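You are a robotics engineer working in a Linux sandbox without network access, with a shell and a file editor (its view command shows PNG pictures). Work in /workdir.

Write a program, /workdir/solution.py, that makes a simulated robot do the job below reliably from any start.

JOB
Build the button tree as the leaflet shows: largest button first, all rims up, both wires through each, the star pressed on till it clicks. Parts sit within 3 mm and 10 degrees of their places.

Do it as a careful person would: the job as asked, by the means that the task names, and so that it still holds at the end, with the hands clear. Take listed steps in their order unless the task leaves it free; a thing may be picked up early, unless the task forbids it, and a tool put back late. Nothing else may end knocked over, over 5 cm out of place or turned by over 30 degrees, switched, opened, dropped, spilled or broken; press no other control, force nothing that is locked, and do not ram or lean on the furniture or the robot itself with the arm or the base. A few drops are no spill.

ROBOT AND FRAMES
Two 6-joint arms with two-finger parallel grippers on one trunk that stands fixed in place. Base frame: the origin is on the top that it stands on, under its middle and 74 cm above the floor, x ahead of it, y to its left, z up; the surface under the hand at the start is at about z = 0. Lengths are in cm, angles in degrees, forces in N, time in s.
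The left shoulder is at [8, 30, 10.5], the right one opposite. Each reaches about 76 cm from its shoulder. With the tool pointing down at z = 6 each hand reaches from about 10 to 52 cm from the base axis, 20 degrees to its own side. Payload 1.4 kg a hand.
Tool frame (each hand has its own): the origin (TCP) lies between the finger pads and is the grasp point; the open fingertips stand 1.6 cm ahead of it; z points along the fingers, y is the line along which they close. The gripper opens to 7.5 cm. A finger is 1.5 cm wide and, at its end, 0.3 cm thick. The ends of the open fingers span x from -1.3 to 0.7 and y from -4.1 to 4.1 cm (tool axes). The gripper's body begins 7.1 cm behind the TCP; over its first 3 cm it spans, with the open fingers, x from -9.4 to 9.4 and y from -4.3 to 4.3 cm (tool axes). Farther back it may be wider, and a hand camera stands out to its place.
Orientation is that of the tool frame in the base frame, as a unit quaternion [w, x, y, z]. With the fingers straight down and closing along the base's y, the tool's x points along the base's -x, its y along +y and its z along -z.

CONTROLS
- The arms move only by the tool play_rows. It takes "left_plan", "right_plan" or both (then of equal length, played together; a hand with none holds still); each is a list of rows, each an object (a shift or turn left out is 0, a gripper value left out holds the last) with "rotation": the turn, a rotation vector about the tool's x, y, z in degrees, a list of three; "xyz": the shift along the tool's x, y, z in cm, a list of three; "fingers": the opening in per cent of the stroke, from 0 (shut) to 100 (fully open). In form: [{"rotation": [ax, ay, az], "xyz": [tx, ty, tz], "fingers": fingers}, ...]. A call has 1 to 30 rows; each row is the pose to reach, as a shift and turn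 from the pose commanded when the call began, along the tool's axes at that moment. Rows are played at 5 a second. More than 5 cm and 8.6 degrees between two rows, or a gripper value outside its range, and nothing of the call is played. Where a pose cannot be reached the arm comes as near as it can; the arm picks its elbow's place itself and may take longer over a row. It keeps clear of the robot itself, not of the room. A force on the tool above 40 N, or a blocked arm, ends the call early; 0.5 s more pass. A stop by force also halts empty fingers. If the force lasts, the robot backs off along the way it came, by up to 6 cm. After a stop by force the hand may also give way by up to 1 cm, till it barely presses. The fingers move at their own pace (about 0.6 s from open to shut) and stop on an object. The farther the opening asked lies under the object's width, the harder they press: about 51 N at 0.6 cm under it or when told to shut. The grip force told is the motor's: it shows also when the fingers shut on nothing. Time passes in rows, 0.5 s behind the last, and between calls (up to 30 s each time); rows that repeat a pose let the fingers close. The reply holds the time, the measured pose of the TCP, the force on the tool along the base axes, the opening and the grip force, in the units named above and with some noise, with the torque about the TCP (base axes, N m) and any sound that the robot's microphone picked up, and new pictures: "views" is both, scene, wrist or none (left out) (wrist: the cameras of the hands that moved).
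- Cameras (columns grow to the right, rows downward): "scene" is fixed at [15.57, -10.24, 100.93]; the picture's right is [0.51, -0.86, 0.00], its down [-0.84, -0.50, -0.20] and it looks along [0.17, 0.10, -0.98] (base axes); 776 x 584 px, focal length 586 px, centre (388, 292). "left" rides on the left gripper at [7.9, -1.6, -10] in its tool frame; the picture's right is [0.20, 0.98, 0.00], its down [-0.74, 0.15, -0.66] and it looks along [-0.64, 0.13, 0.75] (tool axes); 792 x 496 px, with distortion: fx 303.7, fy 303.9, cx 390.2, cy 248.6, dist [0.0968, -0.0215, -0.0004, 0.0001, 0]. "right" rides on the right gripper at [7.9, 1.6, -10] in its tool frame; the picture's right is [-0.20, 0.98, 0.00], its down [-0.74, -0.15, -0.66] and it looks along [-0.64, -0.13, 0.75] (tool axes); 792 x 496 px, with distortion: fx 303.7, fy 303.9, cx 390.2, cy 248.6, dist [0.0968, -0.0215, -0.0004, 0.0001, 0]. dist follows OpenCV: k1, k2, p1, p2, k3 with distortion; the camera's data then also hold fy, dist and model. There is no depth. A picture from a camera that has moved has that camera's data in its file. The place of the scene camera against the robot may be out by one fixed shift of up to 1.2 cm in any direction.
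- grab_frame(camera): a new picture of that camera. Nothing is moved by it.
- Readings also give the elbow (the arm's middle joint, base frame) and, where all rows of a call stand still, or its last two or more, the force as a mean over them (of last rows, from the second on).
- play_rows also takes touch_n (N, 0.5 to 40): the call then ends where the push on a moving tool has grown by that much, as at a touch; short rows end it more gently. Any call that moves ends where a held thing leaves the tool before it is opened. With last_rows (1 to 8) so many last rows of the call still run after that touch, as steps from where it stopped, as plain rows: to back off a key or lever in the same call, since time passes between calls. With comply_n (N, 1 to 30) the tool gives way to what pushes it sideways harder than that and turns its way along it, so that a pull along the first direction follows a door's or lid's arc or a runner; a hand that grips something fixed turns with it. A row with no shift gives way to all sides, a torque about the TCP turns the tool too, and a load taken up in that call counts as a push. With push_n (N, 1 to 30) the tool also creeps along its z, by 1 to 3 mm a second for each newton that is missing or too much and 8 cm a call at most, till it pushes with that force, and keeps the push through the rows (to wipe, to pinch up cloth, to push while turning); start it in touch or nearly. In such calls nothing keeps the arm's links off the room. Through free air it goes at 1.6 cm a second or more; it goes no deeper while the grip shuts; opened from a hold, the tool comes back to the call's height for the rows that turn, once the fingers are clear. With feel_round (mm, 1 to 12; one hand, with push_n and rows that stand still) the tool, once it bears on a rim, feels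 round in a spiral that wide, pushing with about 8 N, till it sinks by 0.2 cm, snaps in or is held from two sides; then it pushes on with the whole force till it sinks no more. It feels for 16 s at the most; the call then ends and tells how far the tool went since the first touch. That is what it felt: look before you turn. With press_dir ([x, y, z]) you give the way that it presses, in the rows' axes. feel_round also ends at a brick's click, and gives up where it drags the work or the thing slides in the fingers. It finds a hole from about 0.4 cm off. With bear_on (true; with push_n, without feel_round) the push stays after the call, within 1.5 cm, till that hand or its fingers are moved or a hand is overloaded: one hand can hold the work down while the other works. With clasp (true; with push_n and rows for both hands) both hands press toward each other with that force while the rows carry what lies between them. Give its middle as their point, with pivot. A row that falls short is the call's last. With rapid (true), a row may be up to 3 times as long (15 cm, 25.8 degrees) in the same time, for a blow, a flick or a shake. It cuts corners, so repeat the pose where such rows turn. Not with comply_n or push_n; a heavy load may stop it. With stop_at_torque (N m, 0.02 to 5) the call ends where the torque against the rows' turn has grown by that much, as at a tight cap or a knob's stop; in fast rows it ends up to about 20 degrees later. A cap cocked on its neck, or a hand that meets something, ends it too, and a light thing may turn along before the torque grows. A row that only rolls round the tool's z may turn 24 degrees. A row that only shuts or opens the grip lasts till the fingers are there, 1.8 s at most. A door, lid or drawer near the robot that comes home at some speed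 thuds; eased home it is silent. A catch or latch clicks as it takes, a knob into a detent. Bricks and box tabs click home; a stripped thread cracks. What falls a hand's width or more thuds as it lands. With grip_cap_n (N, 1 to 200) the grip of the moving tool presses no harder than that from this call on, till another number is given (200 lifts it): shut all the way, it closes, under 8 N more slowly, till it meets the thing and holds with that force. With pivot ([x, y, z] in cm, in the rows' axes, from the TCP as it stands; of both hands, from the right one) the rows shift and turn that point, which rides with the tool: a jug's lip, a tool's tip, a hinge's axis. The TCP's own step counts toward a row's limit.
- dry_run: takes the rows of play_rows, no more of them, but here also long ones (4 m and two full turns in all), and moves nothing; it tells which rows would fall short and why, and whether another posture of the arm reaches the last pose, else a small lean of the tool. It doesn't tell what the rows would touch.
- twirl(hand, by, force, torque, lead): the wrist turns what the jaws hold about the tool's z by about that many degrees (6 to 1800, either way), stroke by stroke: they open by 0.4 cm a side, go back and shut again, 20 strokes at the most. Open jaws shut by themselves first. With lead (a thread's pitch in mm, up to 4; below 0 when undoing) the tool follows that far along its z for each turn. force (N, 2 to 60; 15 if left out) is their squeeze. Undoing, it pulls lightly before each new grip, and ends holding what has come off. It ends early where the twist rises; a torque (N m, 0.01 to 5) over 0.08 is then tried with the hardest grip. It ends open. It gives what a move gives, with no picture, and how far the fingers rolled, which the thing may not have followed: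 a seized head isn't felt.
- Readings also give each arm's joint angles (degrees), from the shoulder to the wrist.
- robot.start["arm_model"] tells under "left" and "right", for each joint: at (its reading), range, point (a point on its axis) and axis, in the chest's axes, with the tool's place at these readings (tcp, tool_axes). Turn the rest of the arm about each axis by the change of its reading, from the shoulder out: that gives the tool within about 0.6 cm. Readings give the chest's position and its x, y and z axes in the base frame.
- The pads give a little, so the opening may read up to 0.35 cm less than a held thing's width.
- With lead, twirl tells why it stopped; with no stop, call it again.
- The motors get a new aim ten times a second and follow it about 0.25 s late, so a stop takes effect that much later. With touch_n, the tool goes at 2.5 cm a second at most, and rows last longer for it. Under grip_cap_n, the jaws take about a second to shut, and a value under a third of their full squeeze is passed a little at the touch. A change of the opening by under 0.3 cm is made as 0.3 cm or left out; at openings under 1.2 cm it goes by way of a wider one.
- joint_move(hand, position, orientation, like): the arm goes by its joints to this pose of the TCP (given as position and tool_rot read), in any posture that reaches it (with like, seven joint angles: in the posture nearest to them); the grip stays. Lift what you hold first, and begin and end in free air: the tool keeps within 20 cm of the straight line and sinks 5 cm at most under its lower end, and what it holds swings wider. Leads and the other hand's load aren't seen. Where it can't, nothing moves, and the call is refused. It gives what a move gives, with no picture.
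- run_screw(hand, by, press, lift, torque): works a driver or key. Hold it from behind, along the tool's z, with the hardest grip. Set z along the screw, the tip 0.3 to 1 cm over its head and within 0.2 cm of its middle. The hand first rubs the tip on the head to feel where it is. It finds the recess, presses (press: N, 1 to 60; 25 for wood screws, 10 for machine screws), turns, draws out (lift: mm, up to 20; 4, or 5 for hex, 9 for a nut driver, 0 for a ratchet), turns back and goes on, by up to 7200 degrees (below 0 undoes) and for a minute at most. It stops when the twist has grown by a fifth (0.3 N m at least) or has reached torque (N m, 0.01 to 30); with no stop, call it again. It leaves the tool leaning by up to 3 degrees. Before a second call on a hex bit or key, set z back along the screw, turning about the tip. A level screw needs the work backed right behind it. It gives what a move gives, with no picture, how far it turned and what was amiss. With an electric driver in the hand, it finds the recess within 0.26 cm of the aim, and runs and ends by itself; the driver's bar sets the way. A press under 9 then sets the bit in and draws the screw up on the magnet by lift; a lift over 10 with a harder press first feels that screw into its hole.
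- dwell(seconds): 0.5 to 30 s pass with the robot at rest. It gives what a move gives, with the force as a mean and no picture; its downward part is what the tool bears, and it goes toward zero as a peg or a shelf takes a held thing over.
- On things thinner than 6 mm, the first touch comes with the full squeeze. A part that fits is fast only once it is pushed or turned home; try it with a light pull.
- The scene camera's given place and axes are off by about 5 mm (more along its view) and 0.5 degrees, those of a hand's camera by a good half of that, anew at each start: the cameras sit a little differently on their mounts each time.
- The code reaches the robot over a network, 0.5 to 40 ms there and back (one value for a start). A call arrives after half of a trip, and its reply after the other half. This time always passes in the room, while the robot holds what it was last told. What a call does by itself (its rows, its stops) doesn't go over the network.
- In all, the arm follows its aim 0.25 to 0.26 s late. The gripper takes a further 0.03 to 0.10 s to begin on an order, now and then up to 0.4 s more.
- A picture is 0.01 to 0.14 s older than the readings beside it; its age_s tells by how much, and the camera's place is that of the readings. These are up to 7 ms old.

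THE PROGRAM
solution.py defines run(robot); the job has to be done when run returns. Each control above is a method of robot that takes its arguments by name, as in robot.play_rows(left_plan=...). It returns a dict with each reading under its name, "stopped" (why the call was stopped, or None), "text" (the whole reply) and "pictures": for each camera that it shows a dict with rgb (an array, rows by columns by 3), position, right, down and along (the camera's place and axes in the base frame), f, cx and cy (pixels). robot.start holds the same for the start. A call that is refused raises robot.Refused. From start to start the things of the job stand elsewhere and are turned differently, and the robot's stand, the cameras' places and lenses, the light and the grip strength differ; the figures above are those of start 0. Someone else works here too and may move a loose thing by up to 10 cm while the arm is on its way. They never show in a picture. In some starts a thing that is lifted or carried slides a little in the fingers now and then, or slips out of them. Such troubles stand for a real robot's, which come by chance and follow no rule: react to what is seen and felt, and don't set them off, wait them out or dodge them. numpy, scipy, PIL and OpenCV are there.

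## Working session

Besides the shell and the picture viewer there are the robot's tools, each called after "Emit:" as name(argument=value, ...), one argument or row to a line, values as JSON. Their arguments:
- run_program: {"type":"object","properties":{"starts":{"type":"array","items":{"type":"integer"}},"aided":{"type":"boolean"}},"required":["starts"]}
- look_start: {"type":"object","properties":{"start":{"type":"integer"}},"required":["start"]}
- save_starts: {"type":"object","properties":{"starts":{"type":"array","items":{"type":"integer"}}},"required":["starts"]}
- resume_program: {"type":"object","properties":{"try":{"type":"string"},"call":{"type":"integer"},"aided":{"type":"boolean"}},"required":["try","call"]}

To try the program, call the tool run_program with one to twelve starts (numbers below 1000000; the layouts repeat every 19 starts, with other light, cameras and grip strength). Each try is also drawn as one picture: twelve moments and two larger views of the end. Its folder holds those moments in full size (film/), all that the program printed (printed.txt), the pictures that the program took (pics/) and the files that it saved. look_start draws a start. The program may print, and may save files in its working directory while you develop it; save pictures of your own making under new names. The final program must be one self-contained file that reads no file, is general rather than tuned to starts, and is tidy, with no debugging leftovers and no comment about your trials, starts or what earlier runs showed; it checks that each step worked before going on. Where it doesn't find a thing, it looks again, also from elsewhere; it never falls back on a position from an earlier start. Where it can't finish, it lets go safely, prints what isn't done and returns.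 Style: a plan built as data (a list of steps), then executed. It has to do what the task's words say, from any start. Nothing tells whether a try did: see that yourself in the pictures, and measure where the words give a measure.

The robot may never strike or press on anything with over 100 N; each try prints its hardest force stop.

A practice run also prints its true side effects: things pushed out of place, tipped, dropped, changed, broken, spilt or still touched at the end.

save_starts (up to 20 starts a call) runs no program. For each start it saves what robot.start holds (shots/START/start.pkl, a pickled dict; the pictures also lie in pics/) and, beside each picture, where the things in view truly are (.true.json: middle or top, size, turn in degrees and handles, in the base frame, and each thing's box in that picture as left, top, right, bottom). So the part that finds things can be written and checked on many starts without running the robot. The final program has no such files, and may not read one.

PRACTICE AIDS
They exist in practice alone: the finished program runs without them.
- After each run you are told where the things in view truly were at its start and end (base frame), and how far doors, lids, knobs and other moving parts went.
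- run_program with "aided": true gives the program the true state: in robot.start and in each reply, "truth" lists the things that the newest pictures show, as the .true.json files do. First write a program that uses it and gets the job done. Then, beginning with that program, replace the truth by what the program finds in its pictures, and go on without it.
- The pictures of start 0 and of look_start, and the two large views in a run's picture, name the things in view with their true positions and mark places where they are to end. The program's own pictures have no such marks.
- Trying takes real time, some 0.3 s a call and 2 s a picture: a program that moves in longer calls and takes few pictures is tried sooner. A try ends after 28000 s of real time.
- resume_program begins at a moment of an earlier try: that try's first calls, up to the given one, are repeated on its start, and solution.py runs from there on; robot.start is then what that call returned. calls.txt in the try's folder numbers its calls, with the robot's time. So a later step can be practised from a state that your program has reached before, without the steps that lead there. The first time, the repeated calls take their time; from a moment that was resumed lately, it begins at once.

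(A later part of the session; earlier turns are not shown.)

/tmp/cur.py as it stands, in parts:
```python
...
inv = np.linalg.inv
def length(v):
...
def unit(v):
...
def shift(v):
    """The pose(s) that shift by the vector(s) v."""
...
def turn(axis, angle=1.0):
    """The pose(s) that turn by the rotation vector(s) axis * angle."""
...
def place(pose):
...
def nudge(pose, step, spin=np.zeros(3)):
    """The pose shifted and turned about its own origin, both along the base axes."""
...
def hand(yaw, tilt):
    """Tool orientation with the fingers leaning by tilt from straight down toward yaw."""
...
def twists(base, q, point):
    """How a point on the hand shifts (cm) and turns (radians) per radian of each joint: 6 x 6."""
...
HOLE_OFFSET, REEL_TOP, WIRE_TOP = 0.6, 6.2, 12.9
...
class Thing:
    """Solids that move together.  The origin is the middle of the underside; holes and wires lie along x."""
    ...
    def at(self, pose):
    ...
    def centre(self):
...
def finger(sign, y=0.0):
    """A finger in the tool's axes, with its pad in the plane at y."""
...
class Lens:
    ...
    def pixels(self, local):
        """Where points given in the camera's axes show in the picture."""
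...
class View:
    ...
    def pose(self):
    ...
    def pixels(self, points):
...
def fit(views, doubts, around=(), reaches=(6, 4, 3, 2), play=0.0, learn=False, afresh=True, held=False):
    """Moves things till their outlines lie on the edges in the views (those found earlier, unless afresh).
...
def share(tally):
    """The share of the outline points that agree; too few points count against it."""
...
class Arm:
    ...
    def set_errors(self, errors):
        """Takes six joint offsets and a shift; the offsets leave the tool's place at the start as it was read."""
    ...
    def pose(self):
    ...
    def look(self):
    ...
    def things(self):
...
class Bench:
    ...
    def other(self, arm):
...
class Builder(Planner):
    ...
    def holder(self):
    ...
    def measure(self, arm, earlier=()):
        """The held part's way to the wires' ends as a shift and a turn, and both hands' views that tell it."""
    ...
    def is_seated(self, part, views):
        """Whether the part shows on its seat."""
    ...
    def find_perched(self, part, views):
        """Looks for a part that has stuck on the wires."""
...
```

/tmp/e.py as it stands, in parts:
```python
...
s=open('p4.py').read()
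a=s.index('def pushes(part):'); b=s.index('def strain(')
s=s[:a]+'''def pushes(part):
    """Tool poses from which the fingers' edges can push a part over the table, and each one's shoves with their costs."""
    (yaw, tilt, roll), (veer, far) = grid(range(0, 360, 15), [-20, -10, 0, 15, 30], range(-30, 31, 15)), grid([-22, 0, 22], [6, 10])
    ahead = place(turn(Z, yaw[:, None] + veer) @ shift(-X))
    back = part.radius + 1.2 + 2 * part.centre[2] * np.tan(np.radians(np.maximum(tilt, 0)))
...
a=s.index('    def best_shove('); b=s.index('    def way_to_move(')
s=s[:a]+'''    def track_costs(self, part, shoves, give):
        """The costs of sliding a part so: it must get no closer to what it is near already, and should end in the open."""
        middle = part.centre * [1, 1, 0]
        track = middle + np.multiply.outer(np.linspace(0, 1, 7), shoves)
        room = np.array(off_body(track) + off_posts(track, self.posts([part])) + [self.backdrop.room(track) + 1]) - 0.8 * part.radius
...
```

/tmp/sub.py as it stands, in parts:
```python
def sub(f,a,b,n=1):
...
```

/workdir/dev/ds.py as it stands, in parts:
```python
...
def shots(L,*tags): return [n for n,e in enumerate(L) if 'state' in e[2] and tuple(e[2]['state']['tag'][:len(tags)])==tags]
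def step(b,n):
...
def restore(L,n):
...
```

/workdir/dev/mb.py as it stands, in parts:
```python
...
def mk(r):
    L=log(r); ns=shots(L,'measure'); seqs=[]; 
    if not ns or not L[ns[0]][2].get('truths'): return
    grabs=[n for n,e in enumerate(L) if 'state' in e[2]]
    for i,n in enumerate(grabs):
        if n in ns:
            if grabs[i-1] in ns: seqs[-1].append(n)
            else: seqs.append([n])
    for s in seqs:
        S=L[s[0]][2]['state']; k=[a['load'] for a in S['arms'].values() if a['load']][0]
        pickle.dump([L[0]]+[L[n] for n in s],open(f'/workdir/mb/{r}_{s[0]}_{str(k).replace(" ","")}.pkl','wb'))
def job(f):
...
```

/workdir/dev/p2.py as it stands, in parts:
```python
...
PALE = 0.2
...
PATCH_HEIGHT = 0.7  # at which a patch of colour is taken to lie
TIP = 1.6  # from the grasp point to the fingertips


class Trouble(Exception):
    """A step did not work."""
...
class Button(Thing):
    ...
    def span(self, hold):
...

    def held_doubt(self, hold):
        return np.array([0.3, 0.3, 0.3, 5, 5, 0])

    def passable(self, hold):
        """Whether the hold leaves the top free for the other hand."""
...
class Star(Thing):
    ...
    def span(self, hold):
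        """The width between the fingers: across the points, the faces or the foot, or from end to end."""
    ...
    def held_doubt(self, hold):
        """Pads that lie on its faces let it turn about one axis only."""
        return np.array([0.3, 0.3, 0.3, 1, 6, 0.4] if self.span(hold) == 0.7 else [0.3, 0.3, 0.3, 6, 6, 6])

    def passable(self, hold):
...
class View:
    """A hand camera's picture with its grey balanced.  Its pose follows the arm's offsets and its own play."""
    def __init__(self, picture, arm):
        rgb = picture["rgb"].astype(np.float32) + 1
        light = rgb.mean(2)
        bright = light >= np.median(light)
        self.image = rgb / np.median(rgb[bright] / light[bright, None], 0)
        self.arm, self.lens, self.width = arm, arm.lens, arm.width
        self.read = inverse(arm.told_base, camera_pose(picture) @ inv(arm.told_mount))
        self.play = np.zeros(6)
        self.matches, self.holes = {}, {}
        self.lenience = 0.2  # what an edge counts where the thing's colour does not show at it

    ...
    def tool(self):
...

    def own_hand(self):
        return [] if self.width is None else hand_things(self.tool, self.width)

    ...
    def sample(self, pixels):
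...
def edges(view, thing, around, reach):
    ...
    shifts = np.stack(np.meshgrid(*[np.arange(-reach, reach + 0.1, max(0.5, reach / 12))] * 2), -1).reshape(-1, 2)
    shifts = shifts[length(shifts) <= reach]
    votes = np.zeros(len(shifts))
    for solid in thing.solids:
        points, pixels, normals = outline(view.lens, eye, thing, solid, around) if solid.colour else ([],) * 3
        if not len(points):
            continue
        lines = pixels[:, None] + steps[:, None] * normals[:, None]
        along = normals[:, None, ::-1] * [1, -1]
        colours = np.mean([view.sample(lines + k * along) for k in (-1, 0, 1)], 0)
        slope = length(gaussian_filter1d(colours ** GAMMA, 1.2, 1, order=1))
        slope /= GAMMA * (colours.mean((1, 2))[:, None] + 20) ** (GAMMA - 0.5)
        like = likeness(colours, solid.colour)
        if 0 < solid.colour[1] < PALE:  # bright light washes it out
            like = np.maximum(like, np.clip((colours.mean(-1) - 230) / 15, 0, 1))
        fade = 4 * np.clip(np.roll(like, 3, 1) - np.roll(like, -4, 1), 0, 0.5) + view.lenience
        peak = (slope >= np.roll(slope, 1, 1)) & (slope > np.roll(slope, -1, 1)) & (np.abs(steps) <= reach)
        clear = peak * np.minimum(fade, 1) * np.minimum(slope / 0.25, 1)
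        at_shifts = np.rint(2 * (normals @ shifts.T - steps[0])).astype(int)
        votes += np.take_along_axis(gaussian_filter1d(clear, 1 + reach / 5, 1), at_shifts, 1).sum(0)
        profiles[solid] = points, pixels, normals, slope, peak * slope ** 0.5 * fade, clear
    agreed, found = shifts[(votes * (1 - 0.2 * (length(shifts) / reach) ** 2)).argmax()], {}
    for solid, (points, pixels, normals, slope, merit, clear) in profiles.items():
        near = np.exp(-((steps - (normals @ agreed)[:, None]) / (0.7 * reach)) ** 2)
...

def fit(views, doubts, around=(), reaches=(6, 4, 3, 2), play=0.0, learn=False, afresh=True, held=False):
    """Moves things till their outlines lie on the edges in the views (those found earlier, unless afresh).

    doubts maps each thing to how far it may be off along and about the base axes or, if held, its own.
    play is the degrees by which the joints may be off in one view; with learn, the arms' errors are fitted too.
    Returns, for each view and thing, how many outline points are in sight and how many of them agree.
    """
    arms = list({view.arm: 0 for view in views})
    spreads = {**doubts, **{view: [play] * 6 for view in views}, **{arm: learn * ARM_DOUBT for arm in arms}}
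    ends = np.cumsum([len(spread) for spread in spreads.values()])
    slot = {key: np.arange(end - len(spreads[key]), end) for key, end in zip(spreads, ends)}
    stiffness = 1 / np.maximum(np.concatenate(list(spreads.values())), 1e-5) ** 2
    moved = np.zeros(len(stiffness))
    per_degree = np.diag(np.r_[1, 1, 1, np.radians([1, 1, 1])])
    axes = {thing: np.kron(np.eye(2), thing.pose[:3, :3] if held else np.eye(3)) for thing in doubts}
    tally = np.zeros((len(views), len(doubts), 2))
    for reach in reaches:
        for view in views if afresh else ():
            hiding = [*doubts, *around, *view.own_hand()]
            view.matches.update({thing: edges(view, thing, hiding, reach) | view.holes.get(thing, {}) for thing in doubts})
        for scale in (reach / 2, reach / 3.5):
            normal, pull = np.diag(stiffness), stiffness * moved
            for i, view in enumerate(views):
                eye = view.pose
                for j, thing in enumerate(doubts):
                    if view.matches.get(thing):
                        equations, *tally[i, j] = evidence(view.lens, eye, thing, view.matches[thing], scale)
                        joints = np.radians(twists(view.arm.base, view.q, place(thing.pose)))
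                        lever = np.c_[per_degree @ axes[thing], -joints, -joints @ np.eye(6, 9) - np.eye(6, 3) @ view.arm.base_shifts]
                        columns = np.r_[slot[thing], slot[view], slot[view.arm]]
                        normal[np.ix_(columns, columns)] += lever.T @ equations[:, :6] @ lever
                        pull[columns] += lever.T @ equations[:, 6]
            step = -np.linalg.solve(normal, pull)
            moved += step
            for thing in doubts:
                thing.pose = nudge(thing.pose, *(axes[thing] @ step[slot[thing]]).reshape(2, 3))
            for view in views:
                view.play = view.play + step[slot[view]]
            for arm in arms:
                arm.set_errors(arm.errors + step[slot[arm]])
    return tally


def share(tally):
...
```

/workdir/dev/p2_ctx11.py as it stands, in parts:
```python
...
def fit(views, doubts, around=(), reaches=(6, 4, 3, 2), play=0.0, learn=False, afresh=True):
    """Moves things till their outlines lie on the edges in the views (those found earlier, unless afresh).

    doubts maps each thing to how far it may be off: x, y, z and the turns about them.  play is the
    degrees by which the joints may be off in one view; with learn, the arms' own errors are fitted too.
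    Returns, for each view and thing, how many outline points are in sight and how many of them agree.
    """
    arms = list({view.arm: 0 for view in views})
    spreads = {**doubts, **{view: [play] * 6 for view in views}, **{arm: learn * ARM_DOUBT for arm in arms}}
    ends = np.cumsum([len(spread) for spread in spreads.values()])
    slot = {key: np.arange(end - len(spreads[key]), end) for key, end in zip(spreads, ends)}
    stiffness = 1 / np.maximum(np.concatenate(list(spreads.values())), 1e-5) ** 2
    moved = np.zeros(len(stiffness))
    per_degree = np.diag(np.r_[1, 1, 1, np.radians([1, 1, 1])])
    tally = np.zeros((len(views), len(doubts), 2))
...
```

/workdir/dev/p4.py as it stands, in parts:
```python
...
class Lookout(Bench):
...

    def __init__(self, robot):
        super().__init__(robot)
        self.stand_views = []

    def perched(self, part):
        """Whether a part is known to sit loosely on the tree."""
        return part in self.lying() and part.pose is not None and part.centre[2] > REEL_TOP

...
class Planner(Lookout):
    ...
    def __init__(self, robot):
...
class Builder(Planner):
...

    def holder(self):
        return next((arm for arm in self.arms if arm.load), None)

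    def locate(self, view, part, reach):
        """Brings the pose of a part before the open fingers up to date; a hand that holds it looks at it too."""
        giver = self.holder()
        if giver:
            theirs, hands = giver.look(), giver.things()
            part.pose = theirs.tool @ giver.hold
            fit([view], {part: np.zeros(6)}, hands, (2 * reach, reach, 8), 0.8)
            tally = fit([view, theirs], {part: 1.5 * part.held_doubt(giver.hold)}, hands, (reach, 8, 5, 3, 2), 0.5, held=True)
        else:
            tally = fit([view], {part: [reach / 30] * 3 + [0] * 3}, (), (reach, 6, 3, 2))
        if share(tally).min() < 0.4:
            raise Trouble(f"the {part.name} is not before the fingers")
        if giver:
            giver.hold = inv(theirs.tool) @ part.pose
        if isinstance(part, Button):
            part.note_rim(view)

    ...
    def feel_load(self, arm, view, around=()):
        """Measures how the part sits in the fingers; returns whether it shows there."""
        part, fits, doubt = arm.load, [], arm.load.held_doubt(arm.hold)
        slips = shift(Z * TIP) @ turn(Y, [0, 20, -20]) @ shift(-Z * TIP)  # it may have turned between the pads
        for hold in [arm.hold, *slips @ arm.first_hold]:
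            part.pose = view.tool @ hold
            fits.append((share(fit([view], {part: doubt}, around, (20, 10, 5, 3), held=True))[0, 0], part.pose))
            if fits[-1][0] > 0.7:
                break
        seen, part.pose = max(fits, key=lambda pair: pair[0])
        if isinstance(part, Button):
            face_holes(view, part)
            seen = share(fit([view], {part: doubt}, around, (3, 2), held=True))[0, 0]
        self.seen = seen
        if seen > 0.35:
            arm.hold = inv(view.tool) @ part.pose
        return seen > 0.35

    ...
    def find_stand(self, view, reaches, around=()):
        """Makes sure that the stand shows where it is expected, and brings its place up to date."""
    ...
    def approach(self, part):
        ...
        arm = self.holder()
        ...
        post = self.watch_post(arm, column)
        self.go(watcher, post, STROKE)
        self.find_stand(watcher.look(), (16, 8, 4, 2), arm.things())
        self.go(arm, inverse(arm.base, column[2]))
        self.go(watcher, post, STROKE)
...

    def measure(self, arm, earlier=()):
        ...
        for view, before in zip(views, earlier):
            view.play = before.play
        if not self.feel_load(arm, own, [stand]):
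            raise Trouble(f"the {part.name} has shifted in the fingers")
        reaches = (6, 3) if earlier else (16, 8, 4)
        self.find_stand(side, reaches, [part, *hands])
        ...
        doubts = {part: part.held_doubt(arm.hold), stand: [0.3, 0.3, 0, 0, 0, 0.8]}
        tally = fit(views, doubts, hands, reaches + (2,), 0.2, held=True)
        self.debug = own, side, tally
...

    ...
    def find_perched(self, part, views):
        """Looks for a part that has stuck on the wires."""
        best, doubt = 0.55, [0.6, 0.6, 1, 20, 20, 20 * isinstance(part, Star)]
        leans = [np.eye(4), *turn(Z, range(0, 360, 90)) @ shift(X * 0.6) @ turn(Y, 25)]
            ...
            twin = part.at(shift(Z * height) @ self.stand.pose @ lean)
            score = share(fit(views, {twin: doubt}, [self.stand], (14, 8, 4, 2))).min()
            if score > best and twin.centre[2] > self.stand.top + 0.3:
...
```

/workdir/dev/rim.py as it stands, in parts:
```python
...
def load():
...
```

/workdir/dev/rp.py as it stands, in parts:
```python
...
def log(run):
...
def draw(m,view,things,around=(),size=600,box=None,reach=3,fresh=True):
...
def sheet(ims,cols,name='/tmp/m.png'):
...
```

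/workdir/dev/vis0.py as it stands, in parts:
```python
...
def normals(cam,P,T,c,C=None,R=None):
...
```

View /tmp/m.png

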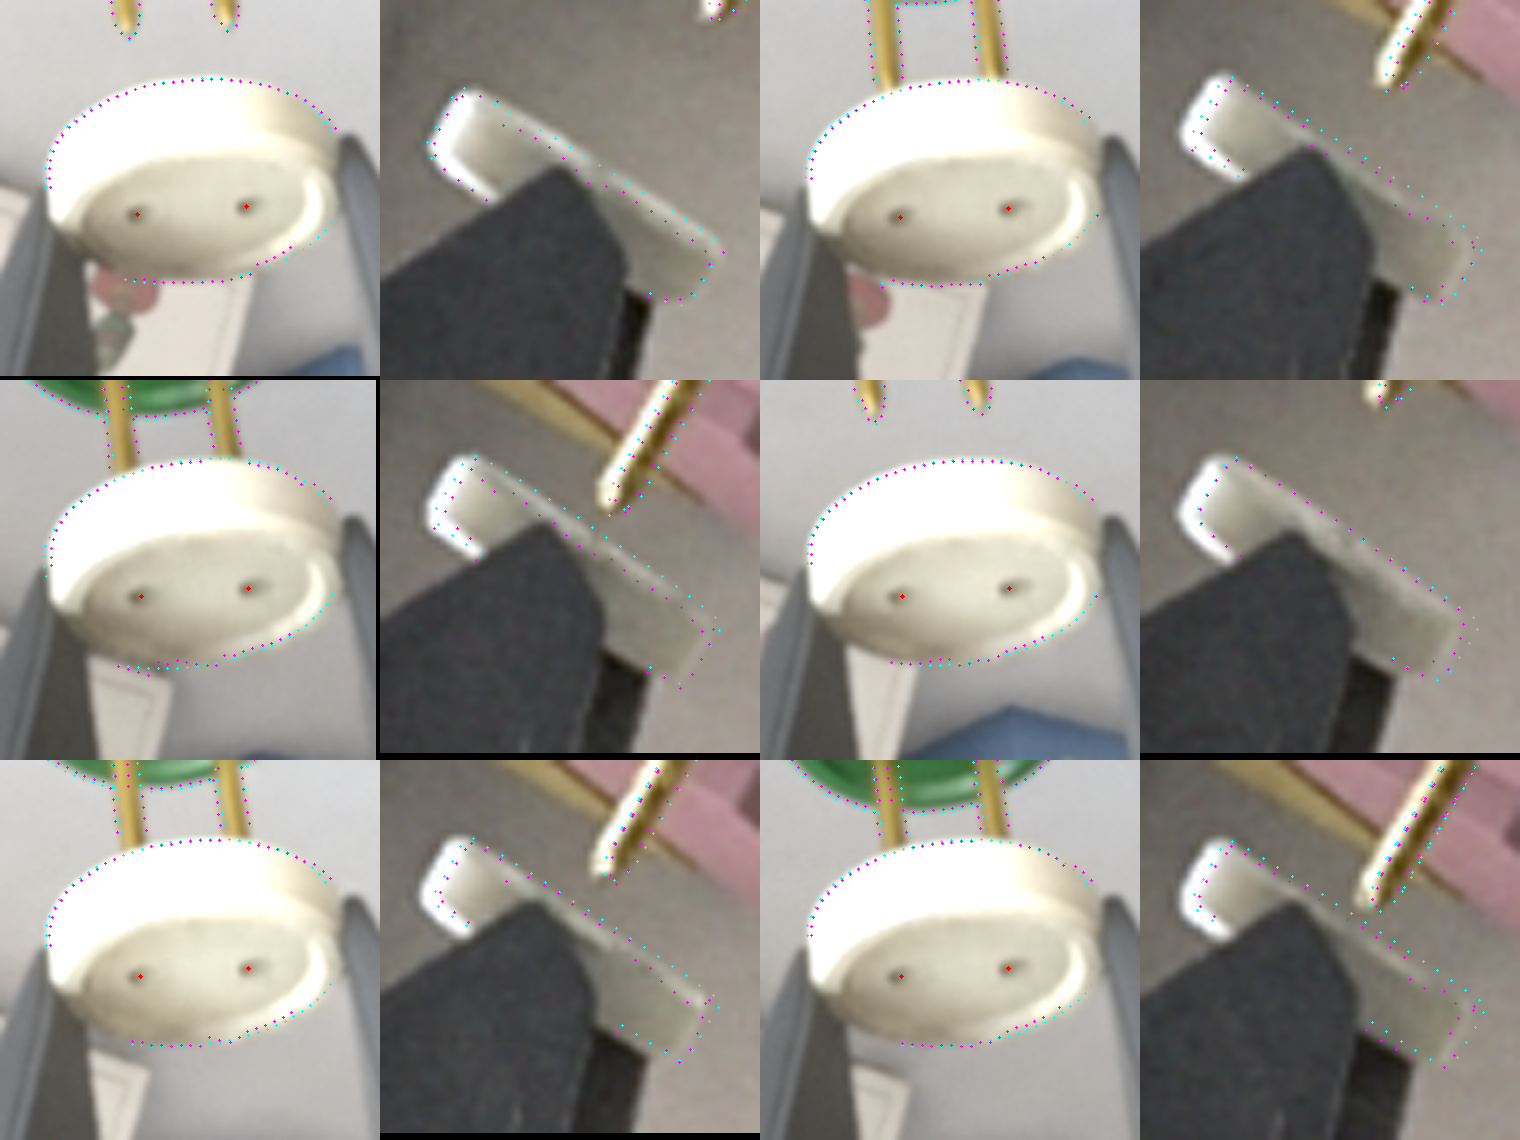

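```bash
cd /workdir/dev; export OMP_NUM_THREADS=1; cat > fg.py <<'E'
from ds import *
import multiprocessing as mp
def job(f):
    L=pickle.load(open(f,'rb')); b=restore(L,1); a=b.holder(); p=a.load; views=(); out=[]
    for n in range(1,min(len(L)-1,5),2):
        step(b,n+1); b.robot.n=n
        try: way,spin,views=b.measure(a,views)
        except Trouble: return []
    own,side=views; F=Thing('f',finger(-1,-own.width/2-.08)+finger(1,own.width/2+.08),own.tool)
    t=fit([side],{F:[.3,.3,.3,0,0,0]},[p,b.stand],(6,3,2))
    if f in SHOW:
        px=side.pixels(p.centre[None])[0]; r=3.5*304/length(place(side.pose)-p.centre); cv2.imwrite('/tmp/f_%d.png'%SHOW.index(f),cv2.resize(draw(side,[F],[p],box=np.r_[px-r,px+r],size=380),(380,380))[...,::-1])
    return [[p.radius*2 if isinstance(p,Button) else 0,*place(inv(own.tool)@F.pose),share(t)[0,0],t[0,0,0],p.at(a.hold).centre[1],np.degrees(a.hold[1,2])]]
F=sorted(glob.glob('/workdir/mb/03*.pkl')); SHOW=F[::14][:12]
A=np.array(sum(mp.Pool(2).map(job,F,1),[]))
for k in np.unique(A[:,0]):
    G=A[A[:,0]==k]; print(k,len(G),'finger off',np.median(G[:,1:4],0),'sd',G[:,1:4].std(0),'share',np.percentile(G[:,4],[5,50]),'n',np.median(G[:,5]),'y %.2f %.2f'%(G[:,6].mean(),G[:,6].std()),'roll',np.percentile(np.abs(G[:,7]),[50,90,100]))
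sheet([cv2.imread('/tmp/f_%d.png'%k)[...,::-1] for k in range(len(SHOW))][:8],4)
L=pickle.load(open(glob.glob('/workdir/mb/031_start310_339*')[0],'rb')); b=restore(L,3); step(b,4); b.robot.n=3; a=b.holder(); b.measure(a); s=b.debug[1]
px=s.pixels(np.array([a.load.centre,b.stand.centre+Z*12.3])).round().astype(int); print(s.image[px[1,1],px[1,0]-8:px[1,0]+8].mean(1).round()); print(s.image[px[0,1]-12,px[0,0]-32:px[0,0]-12].mean(1).round())
E
time python3 fg.py
```

```text
0.0 28 finger off [-0.07 -0.04  0.25] sd [0.07 0.09 0.13] share [0.32 0.41] n 56.0 y 0.01 0.02 roll [0.25 0.64 0.99]
2.6 18 finger off [-0.07 -0.02  0.18] sd [0.04 0.06 0.16] share [0.39 0.42] n 66.0 y 0.01 0.02 roll [0.43 0.78 1.24]
3.2 28 finger off [-0.1   0.02  0.11] sd [0.08 0.11 0.1 ] share [0.36 0.43] n 65.5 y -0.02 0.03 roll [0.37 1.56 6.62]
3.8 20 finger off [-0.09 -0.01  0.19] sd [0.05 0.08 0.1 ] share [0.34 0.37] n 70.0 y 0.01 0.02 roll [0.25 0.64 0.93]
4.3 20 finger off [-0.09 -0.01  0.18] sd [0.05 0.1  0.07] share [0.34 0.41] n 66.0 y 0.01 0.02 roll [0.47 0.93 1.5 ]
4.8 20 finger off [-0.09 -0.07  0.14] sd [0.03 0.1  0.09] share [0.33 0.38] n 74.5 y 0.01 0.01 roll [0.27 0.63 1.85]
5.3 20 finger off [-0.11 -0.04  0.17] sd [0.07 0.13 0.13] share [0.34 0.39] n 76.0 y 0.01 0.02 roll [0.24 0.71 0.94]
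5.8 20 finger off [-0.05 -0.01  0.13] sd [0.08 0.13 0.1 ] share [0.33 0.38] n 75.0 y -0.01 0.02 roll [0.25 0.63 2.17][ WARN:0@70.276] global loadsave.cpp:275 findDecoder imread_('/tmp/f_7.png'): can't open/read file: check file path/integrity
Traceback (most recent call last):
  File "/workdir/dev/fg.py", line 18, in <module>
    sheet([cv2.imread('/tmp/f_%d.png'%k)[...,::-1] for k in range(len(SHOW))][:8],4)
           ~~~~~~~~~~~~~~~~~~~~~~~~~~~~~^^^^^^^^^^
TypeError: 'NoneType' object is not subscriptable

real	1m10.462s
user	2m13.543s
sys	0m1.838s
```

View /tmp/m.png

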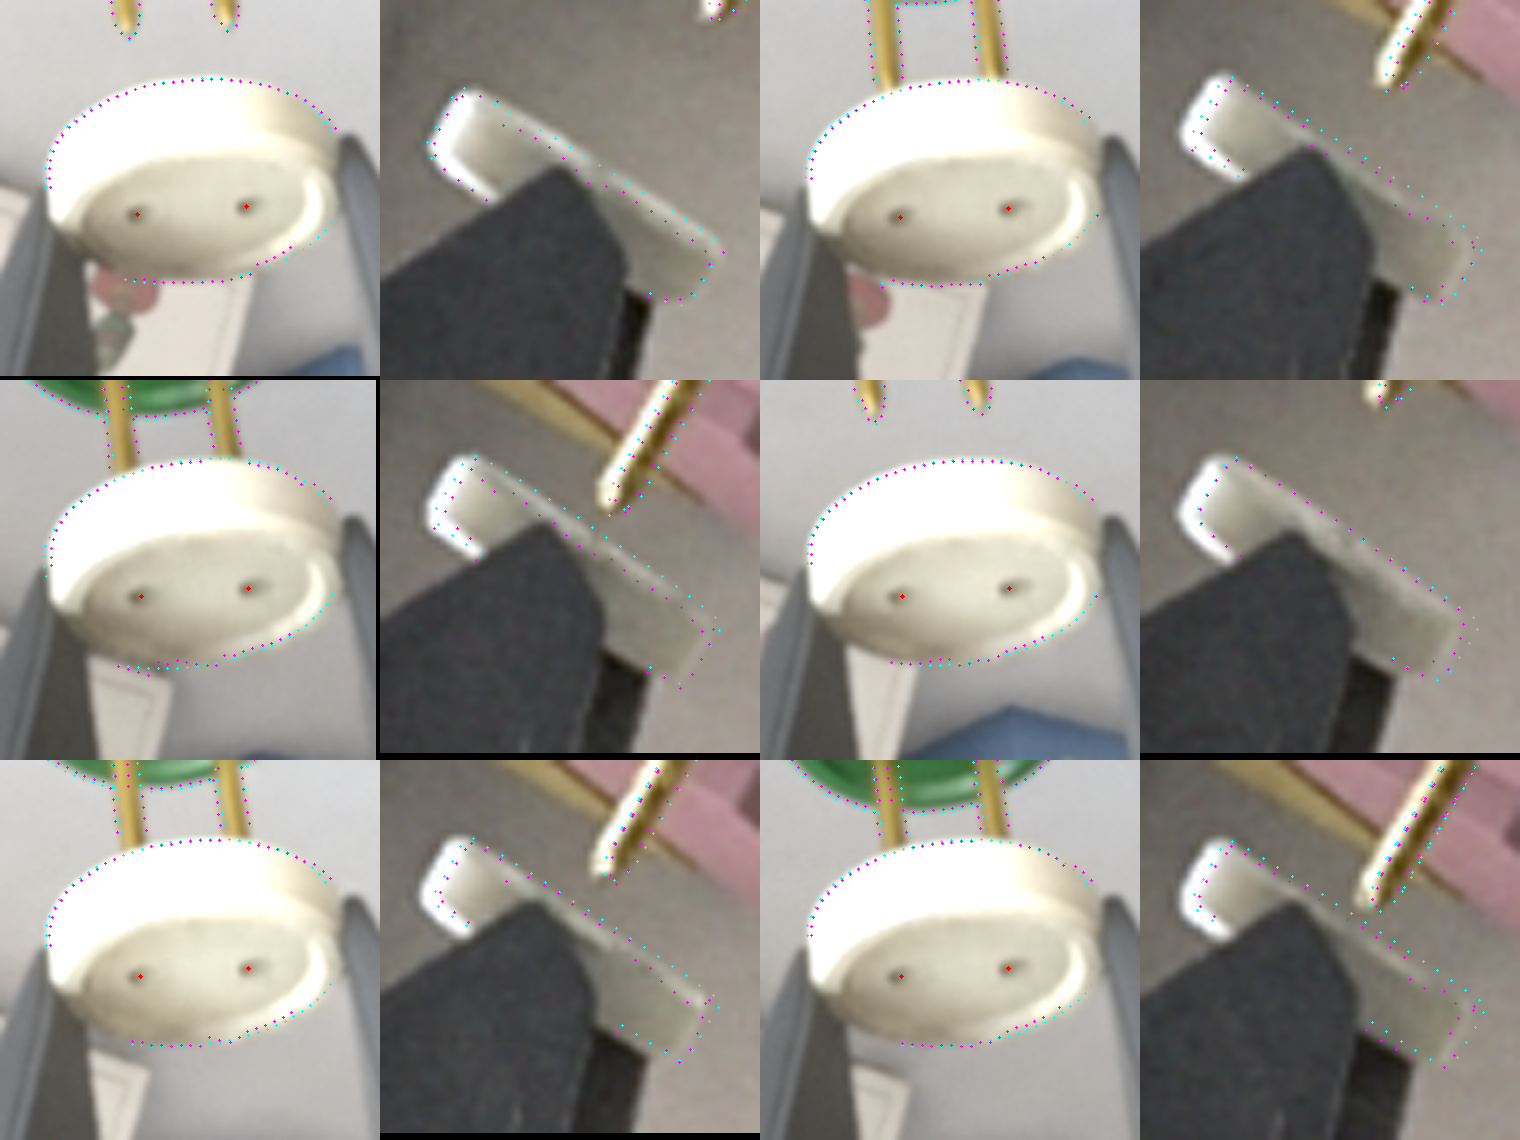

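```bash
cd /workdir/dev; export OMP_NUM_THREADS=1; awk '/is_seated False/{f=1} f' /workdir/runs/031_start310/say.txt | cut -c1-190 | head -12; python3 - <<'E'
from ds import *
L=log('031_start310')
for n in range(505,len(L)):
    if 'state' in L[n][2]:
        S=L[n][2]['state']; P=S['loose'][3.2][0]
        if n<560: print(n,S['tag'][:3],None if P is None else place(P),S['more'][3.2][1])
ns=[n for n in shots(L,'view_of','look_on_tree')][:4]; b=restore(L,ns[0]); p=b.loose[0]; V=[]
for n in ns:
    step(b,n); a=[a for a in b.arms if a.side==L[n][1]['camera']][0]; V.append(a.look())
print(b.is_seated(p,V)); b.find_perched(p,V); print(p.pose)
ims=[]
for v in V:
    px=v.pixels(b.stand.centre[None]+Z*12)[0]; ims.append(draw(v,[b.stand]+[p]*(p.pose is not None),box=np.r_[px-50,px+50],size=380))
sheet(ims,4)
E
```

```text
[472s #511-511 cpu0.3] is_seated False z 10.21 [0.13 0.59 0.08 0.66] truth (array([31.1,  4.3, 13. ]), -36.0, 26)
[472s #511] check TROUBLE the 3.2 cm button is not on its seat
[472s #511-511 cpu0.4] pin_stand stand: e[ 0.12 -0.06] z-0.00 yaw e-0 n5
[500s #525-525 cpu0.6] is_seated False z 10.30 [0.08 0.68 0.03 0.6  0.05 0.7  0.01 0.58] truth (array([31.1,  4.3, 13. ]), -36.0, 26)
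[500s #511-525 cpu2.1] recover 
[500s #525-525 cpu0.4] pin_stand stand: e[ 0.11 -0.06] z-0.00 yaw e0 n5
[512s #530-530 cpu0.6] pin_stand stand: e[ 0.11 -0.06] z-0.00 yaw e-0 n7
[545s #545-545 cpu0.7] pin_stand stand: e[ 0.08 -0.06] z-0.00 yaw e-1 n9
[562s #552] hover TROUBLE the 3.2 cm button lies where no hand can take it
[562s #552] take TROUBLE the 3.2 cm button lies where no hand can take it
[562s #552] fetch TROUBLE the 3.2 cm button lies where no hand can take it
[562s #552-552 cpu0.0] recover 
510 ['check', 'carry_out', 'run'] None [31.92  4.64 10.6 ]
511 ['check', 'carry_out', 'run'] None [31.92  4.64 10.6 ]
514 ['view_of', 'look_on_tree', 'recover'] None [31.92  4.64 10.6 ]
518 ['view_of', 'look_on_tree', 'recover'] None [31.92  4.64 10.6 ]
521 ['view_of', 'look_on_tree', 'recover'] None [31.92  4.64 10.6 ]
524 ['view_of', 'look_on_tree', 'recover'] None [31.92  4.64 10.6 ]
527 ['view_of', 'search', 'hover'] None [31.92  4.64 10.6 ]
530 ['hover', 'take', 'fetch'] None [ 45.61 -19.57   0.4 ]
533 ['view_of', 'search', 'hover'] None [ 45.61 -19.57   0.4 ]
536 ['view_of', 'search', 'hover'] None [ 45.61 -19.57   0.4 ]
539 ['view_of', 'search', 'hover'] None [ 45.61 -19.57   0.4 ]
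541 ['view_of', 'search', 'hover'] None [ 45.61 -19.57   0.4 ]
543 ['view_of', 'search', 'hover'] None [ 45.61 -19.57   0.4 ]
545 ['hover', 'take', 'fetch'] None [16.78 -3.08  0.33]
548 ['view_of', 'search', 'hover'] None [16.78 -3.08  0.33]
552 ['view_of', 'search', 'hover'] None [16.78 -3.08  0.33]
555 ['view_of', 'search', 'hover'] None [32.    5.45  0.31]
558 ['hover', 'take', 'fetch'] None [ 48.74 -22.59   0.68]
False
None
```

View /tmp/m.png

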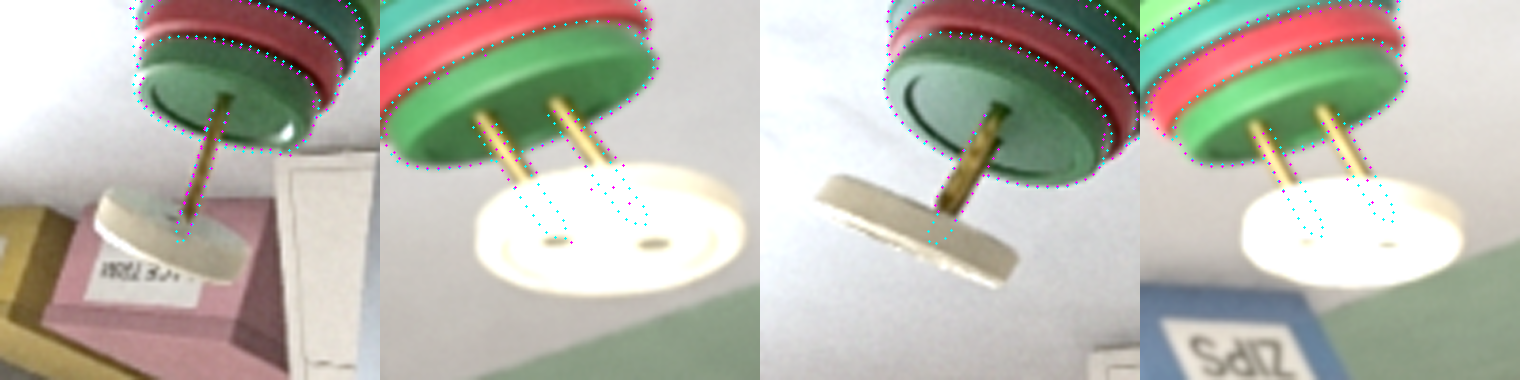

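```bash
cd /workdir/dev; export OMP_NUM_THREADS=1; cat > pe.py <<'E'
from ds import *
L=log('031_start310')
ns=[n for n in shots(L,'view_of','look_on_tree')][:4]; b=restore(L,ns[0]); p=b.loose[0]; V=[]
for n in ns:
    step(b,n); a=[a for a in b.arms if a.side==L[n][1]['camera']][0]; V.append(a.look())
print(b.is_seated(p,V))
doubt=[0.6, 0.6, 1, 20, 20,0]
leans = [np.eye(4), *turn(Z, range(0, 360, 90)) @ shift(X * 0.6) @ turn(Y, 25)]
for height, lean in product(np.arange(WIRE_TOP - 0.4, b.stand.top, -1.5), leans):
    twin = p.at(shift(Z * height) @ b.stand.pose @ lean); t=fit(V, {twin: doubt}, [b.stand], (14, 8, 4, 2))
    print(height,twin.centre,share(t).ravel(),'tilt %.0f'%np.degrees(np.arccos(twin.pose[2,2])))
E
python3 pe.py
```

```text
False
12.5 [31.2   4.36 12.99] [0.49 0.77 0.76 0.38] tilt 24
12.5 [31.2   4.36 12.99] [0.51 0.75 0.75 0.38] tilt 24
12.5 [31.56  5.35 12.76] [0.21 0.51 0.15 0.44] tilt 48
12.5 [30.44  5.52 13.01] [0.24 0.21 0.26 0.05] tilt 10
12.5 [31.2   4.37 12.99] [0.35 0.68 0.75 0.51] tilt 24
11.0 [30.9   4.1  11.79] [0.16 0.16 0.14 0.15] tilt 9
11.0 [31.96  3.81 11.64] [0.08 0.2  0.12 0.15] tilt 13
11.0 [32.25  5.42 11.01] [0.21 0.26 0.05 0.04] tilt 34
11.0 [31.27  4.36 12.  ] [0.08 0.23 0.2  0.22] tilt 27
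11.0 [29.92  3.43 11.59] [0.06 0.15 0.11 0.04] tilt 28
```

```bash
cd /workdir/dev; export OMP_NUM_THREADS=1; python3 - <<'E'
from sub import sub
# ---- fit with a held part
sub('p2.py',"afresh=True, held=False):","afresh=True, held=None):")
sub('p2.py',"""    doubts maps each thing to how far it may be off along and about the base axes or, if held, its own.
    play is the degrees by which the joints may be off in one view; with learn, the arms' errors are fitted too.
""","""    doubts maps each thing to how far it may be off: x, y, z and the turns about them.  play is the
    degrees by which the joints may be off in one view; with learn, the arms' own errors are fitted too.
    held is a thing that rides on the hand of the first view; its doubts are in that tool's axes.
""")
sub('p2.py',"""    axes = {thing: np.kron(np.eye(2), thing.pose[:3, :3] if held else np.eye(3)) for thing in doubts}
""","")
sub('p2.py',"""            normal, pull = np.diag(stiffness), stiffness * moved
""","""            normal, pull, tool = np.diag(stiffness), stiffness * moved, views[0].tool
            axes = {thing: np.kron(np.eye(2), tool[:3, :3] if thing is held else np.eye(3)) for thing in doubts}
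""")
sub('p2.py',"""                        joints = np.radians(twists(view.arm.base, view.q, place(thing.pose)))
                        lever = np.c_[per_degree @ axes[thing], -joints, -joints @ np.eye(6, 9) - np.eye(6, 3) @ view.arm.base_shifts]
                        columns = np.r_[slot[thing], slot[view], slot[view.arm]]
                        normal[np.ix_(columns, columns)] += lever.T @ equations[:, :6] @ lever
                        pull[columns] += lever.T @ equations[:, 6]
""","""                        joints = view.levers(thing)
                        lever = np.c_[per_degree @ axes[thing], views[0].levers(thing) if thing is held else 0 * joints,
                                      -joints, -joints @ np.eye(6, 9) - np.eye(6, 3) @ view.arm.base_shifts]
                        columns = np.r_[slot[thing], slot[views[0]], slot[view], slot[view.arm]]
                        np.add.at(normal, np.ix_(columns, columns), lever.T @ equations[:, :6] @ lever)
                        np.add.at(pull, columns, lever.T @ equations[:, 6])
""")
sub('p2.py',"""                arm.set_errors(arm.errors + step[slot[arm]])
""","""                arm.set_errors(arm.errors + step[slot[arm]])
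            if held:
                held.pose = views[0].tool @ inv(tool) @ held.pose
""")
sub('p2.py',"""    def own_hand(self):
""","""    def levers(self, thing):
        \"\"\"How a thing would shift (cm) and turn (radians) per degree of each joint, if it rode on this hand.\"\"\"
        return np.radians(twists(self.arm.base, self.q, place(thing.pose)))

    def own_hand(self):
""")
sub('p2.py',"""    def held_doubt(self, hold):
        return np.array([0.3, 0.3, 0.3, 5, 5, 0])

""","""    def held_doubt(self, hold):
        return SQUARE_DOUBT

""")
sub('p2.py',"""        \"\"\"Pads that lie on its faces let it turn about one axis only.\"\"\"
        return np.array([0.3, 0.3, 0.3, 1, 6, 0.4] if self.span(hold) == 0.7 else [0.3, 0.3, 0.3, 6, 6, 6])
""","""        return SQUARE_DOUBT if self.span(hold) == 0.7 else LOOSE_DOUBT
""")
sub('p2.py',"""TIP = 1.6  # from the grasp point to the fingertips
""","""TIP = 1.6  # from the grasp point to the fingertips
# How far a part may be off in the fingers; one that lies square between the pads can only slide and turn on them.
SQUARE_DOUBT, LOOSE_DOUBT = np.array([[0.3, 0.03, 0.3, 0, 6, 0], [0.3, 0.3, 0.3, 6, 6, 6]])
""")
sub('p4.py',"tally = fit([view, theirs], {part: 1.5 * part.held_doubt(giver.hold)}, hands, (reach, 8, 5, 3, 2), 0.5, held=True)","tally = fit([theirs, view], {part: 1.5 * part.held_doubt(giver.hold)}, hands, (reach, 8, 5, 3, 2), 0.5, held=part)")
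sub('p4.py',"(20, 10, 5, 3), held=True","(20, 10, 5, 3), held=part")
sub('p4.py',"(3, 2), held=True","(3, 2), held=part")
sub('p4.py',"reaches + (2,), 0.2, held=True","reaches + (2,), 0.2, held=part")
# ---- pale parts
sub('p2.py',"""        along = normals[:, None, ::-1] * [1, -1]
        colours = np.mean([view.sample(lines + k * along) for k in (-1, 0, 1)], 0)
""","""        strips = [lines + k * normals[:, None, ::-1] * [1, -1] for k in (-1, 0, 1)]
        colours = np.mean([view.sample(strip) for strip in strips], 0)
""")
sub('p2.py',"""        if 0 < solid.colour[1] < PALE:  # bright light washes it out
            like = np.maximum(like, np.clip((colours.mean(-1) - 230) / 15, 0, 1))
""","""        if 0 < solid.colour[1] < PALE:  # it is also where the picture is washed out, or has changed
            before = np.mean([(view.empty or view).sample(strip) for strip in strips], 0)
            change = length(np.log((colours + 10) / (before + 10)))
            like = np.max([like, (colours.mean(-1) - 230) / 15, (change - 0.05) / 0.1], 0).clip(0, 1)
""")
sub('p2.py',"""        self.lenience = 0.2 ""","""        self.empty = None  # a view from the same place before the held part came
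        self.lenience = 0.2 """)
sub('p4.py',"""        self.find_stand(watcher.look(), (16, 8, 4, 2), arm.things())
""","""        self.empty = watcher.look()
        self.find_stand(self.empty, (16, 8, 4, 2), arm.things())
""")
sub('p4.py',"""            view.play = before.play
        if not self.feel_load""","""            view.play = before.play
        if np.abs(side.read - self.empty.read).max() < 0.1:
            side.empty = self.empty
        if not self.feel_load""")
sub('p4.py',"""    def holder(self):
""","""    def __init__(self, robot):
        super().__init__(robot)
        self.empty = None  # the watching hand's view of the wires before the part came
        self.sunk = 0.0  # how far the threaded part is below the wires' ends

    def holder(self):
""")
sub('p4.py',"""        best, doubt = 0.55, [0.6""","""        best, doubt = 0.45, [0.6""")
sub('p4.py',"[self.stand], (14, 8, 4, 2))).min()","[self.stand], (14, 8, 4, 2)).sum(0))[0]")
# ---- bench: keep the empty shot, start square
sub('mb.py',"""        pickle.dump([L[0]]+[L[n] for n in s],""","""        e=max(n for n in grabs if n<s[0] and L[n][2]['state']['tag'][0]=='approach')
        pickle.dump([L[0]]+[L[n] for n in s]+[L[e]],""")
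sub('mb.py',"b=restore(L,1); a=b.holder()","b=begin(L); a=b.holder()")
for f in ('mv2.py','hv.py'): sub(f,"b=restore(L,1)","b=begin(L)")
open('ds.py','a').write('''def begin(L):
    """a bench item of mb.py; its last entry is the watcher's empty shot"""
    e=L.pop(); b=restore(L,1); a=b.holder(); w=b.other(a); b.empty=View(e[2]['pictures'][w.side],w)
    if isinstance(a.load,Button):
        z=a.hold[:3,2]; a.hold=nudge(a.hold,-Y*a.load.at(a.hold).centre[1],np.degrees(np.cross(z,unit(z*[1,0,1]))))
    return b
''')
E
df -h /workdir | tail -1; rm -rf /workdir/mb /workdir/mb_old; time python3 mb.py mk '023*' '025*' '029*' '03*' '024_start20[1-5]'; ls /workdir/mb | wc -l; time python3 mb.py run 3.2; python3 hv.py 031_start310_339 0 6
```

```text
/dev/vda        252G   31G   51G  38% /
346
3.2 297 fail 0 gross 10 xy [0.08 0.14 0.23] z [0.09] tilt [0.4 1.1 1.9] yaw [4.2 6.3] sh [0.27 0.36 0.55] first [0.07 0.13 0.35] min sh [0.58 0.63 0.48] own stand [0.65 0.7 ]
[('030_start310_380', 0, 1), ('031_start310_339', 0, 8), ('031_start316_309', 0, 1)]
0 err [-0.01  0.1 ] z 0.05 yaw -0.3 [0.74 0.83 0.38 0.62] [ 0.08 -0.02] 0.0 0.15
1 err [-0.07  0.1 ] z 0.04 yaw -0.7 [0.7  0.84 0.35 0.65] [0.06 0.  ] -0.5 0.16
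2 err [-0.08  0.12] z 0.04 yaw -0.9 [0.58 0.85 0.24 0.62] [0.06 0.  ] -0.5 0.16
3 err [-0.1   0.02] z 0.02 yaw -1.0 [0.76 0.82 0.44 0.68] [0.06 0.  ] 0.0 0.15
4 err [-0.13  0.08] z 0.01 yaw -0.9 [0.67 0.84 0.34 0.68] [0.06 0.02] 0.0 0.13
5 err [-0.01  0.12] z 0.07 yaw -1.5 [0.69 0.83 0.4  0.69] [ 0.08 -0.04] -1.5 0.14
real	0m20.757s
user	0m5.203s
sys	0m5.438s

real	1m5.029s
user	2m3.516s
sys	0m1.382s
```

View /tmp/m.png

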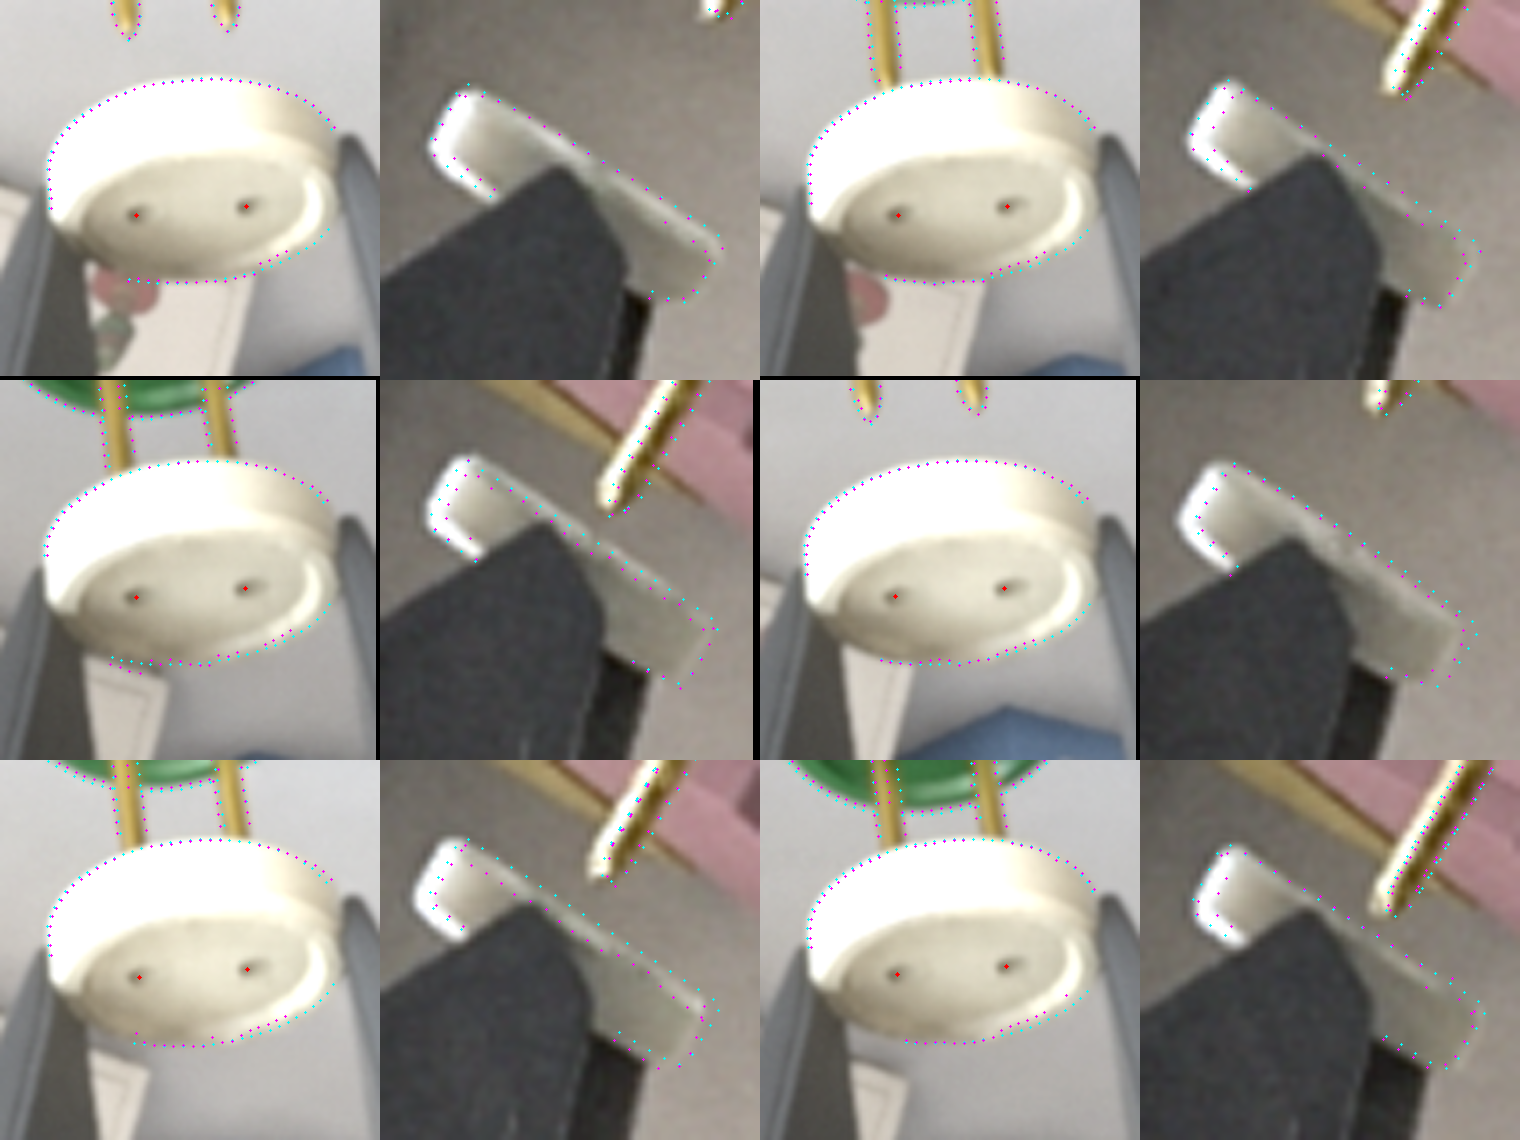

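```bash
cd /workdir/dev; export OMP_NUM_THREADS=1; python3 - <<'E'
from ds import *
L=pickle.load(open(glob.glob('/workdir/mb/031_start310_339*')[0],'rb')); b=begin(L); a=b.holder(); V=()
for n in (1,3,5): step(b,n+1); b.robot.n=n; V=b.measure(a,V)[2]
s=V[1]; print(s.empty is not None,s.read-b.empty.read)
px=s.pixels(a.load.centre[None])[0].round().astype(int); x,y=px
d=length(np.log((cv2.GaussianBlur(s.image,(0,0),.6)+10)/(cv2.GaussianBlur(b.empty.image,(0,0),.6)+10)))
ims=[cv2.resize(np.clip(i[y-45:y+45,x-45:x+45],0,255).astype(np.uint8),None,fx=5,fy=5,interpolation=cv2.INTER_NEAREST) for i in (s.image,b.empty.image,np.dstack([(d-.05)/.1*255]*3))]
cv2.imwrite('/tmp/m2.png',np.hstack(ims)[...,::-1])
E
```

```text
False [-0.16 -0.14  0.19 -0.34 -0.3  -0.2 ]
```

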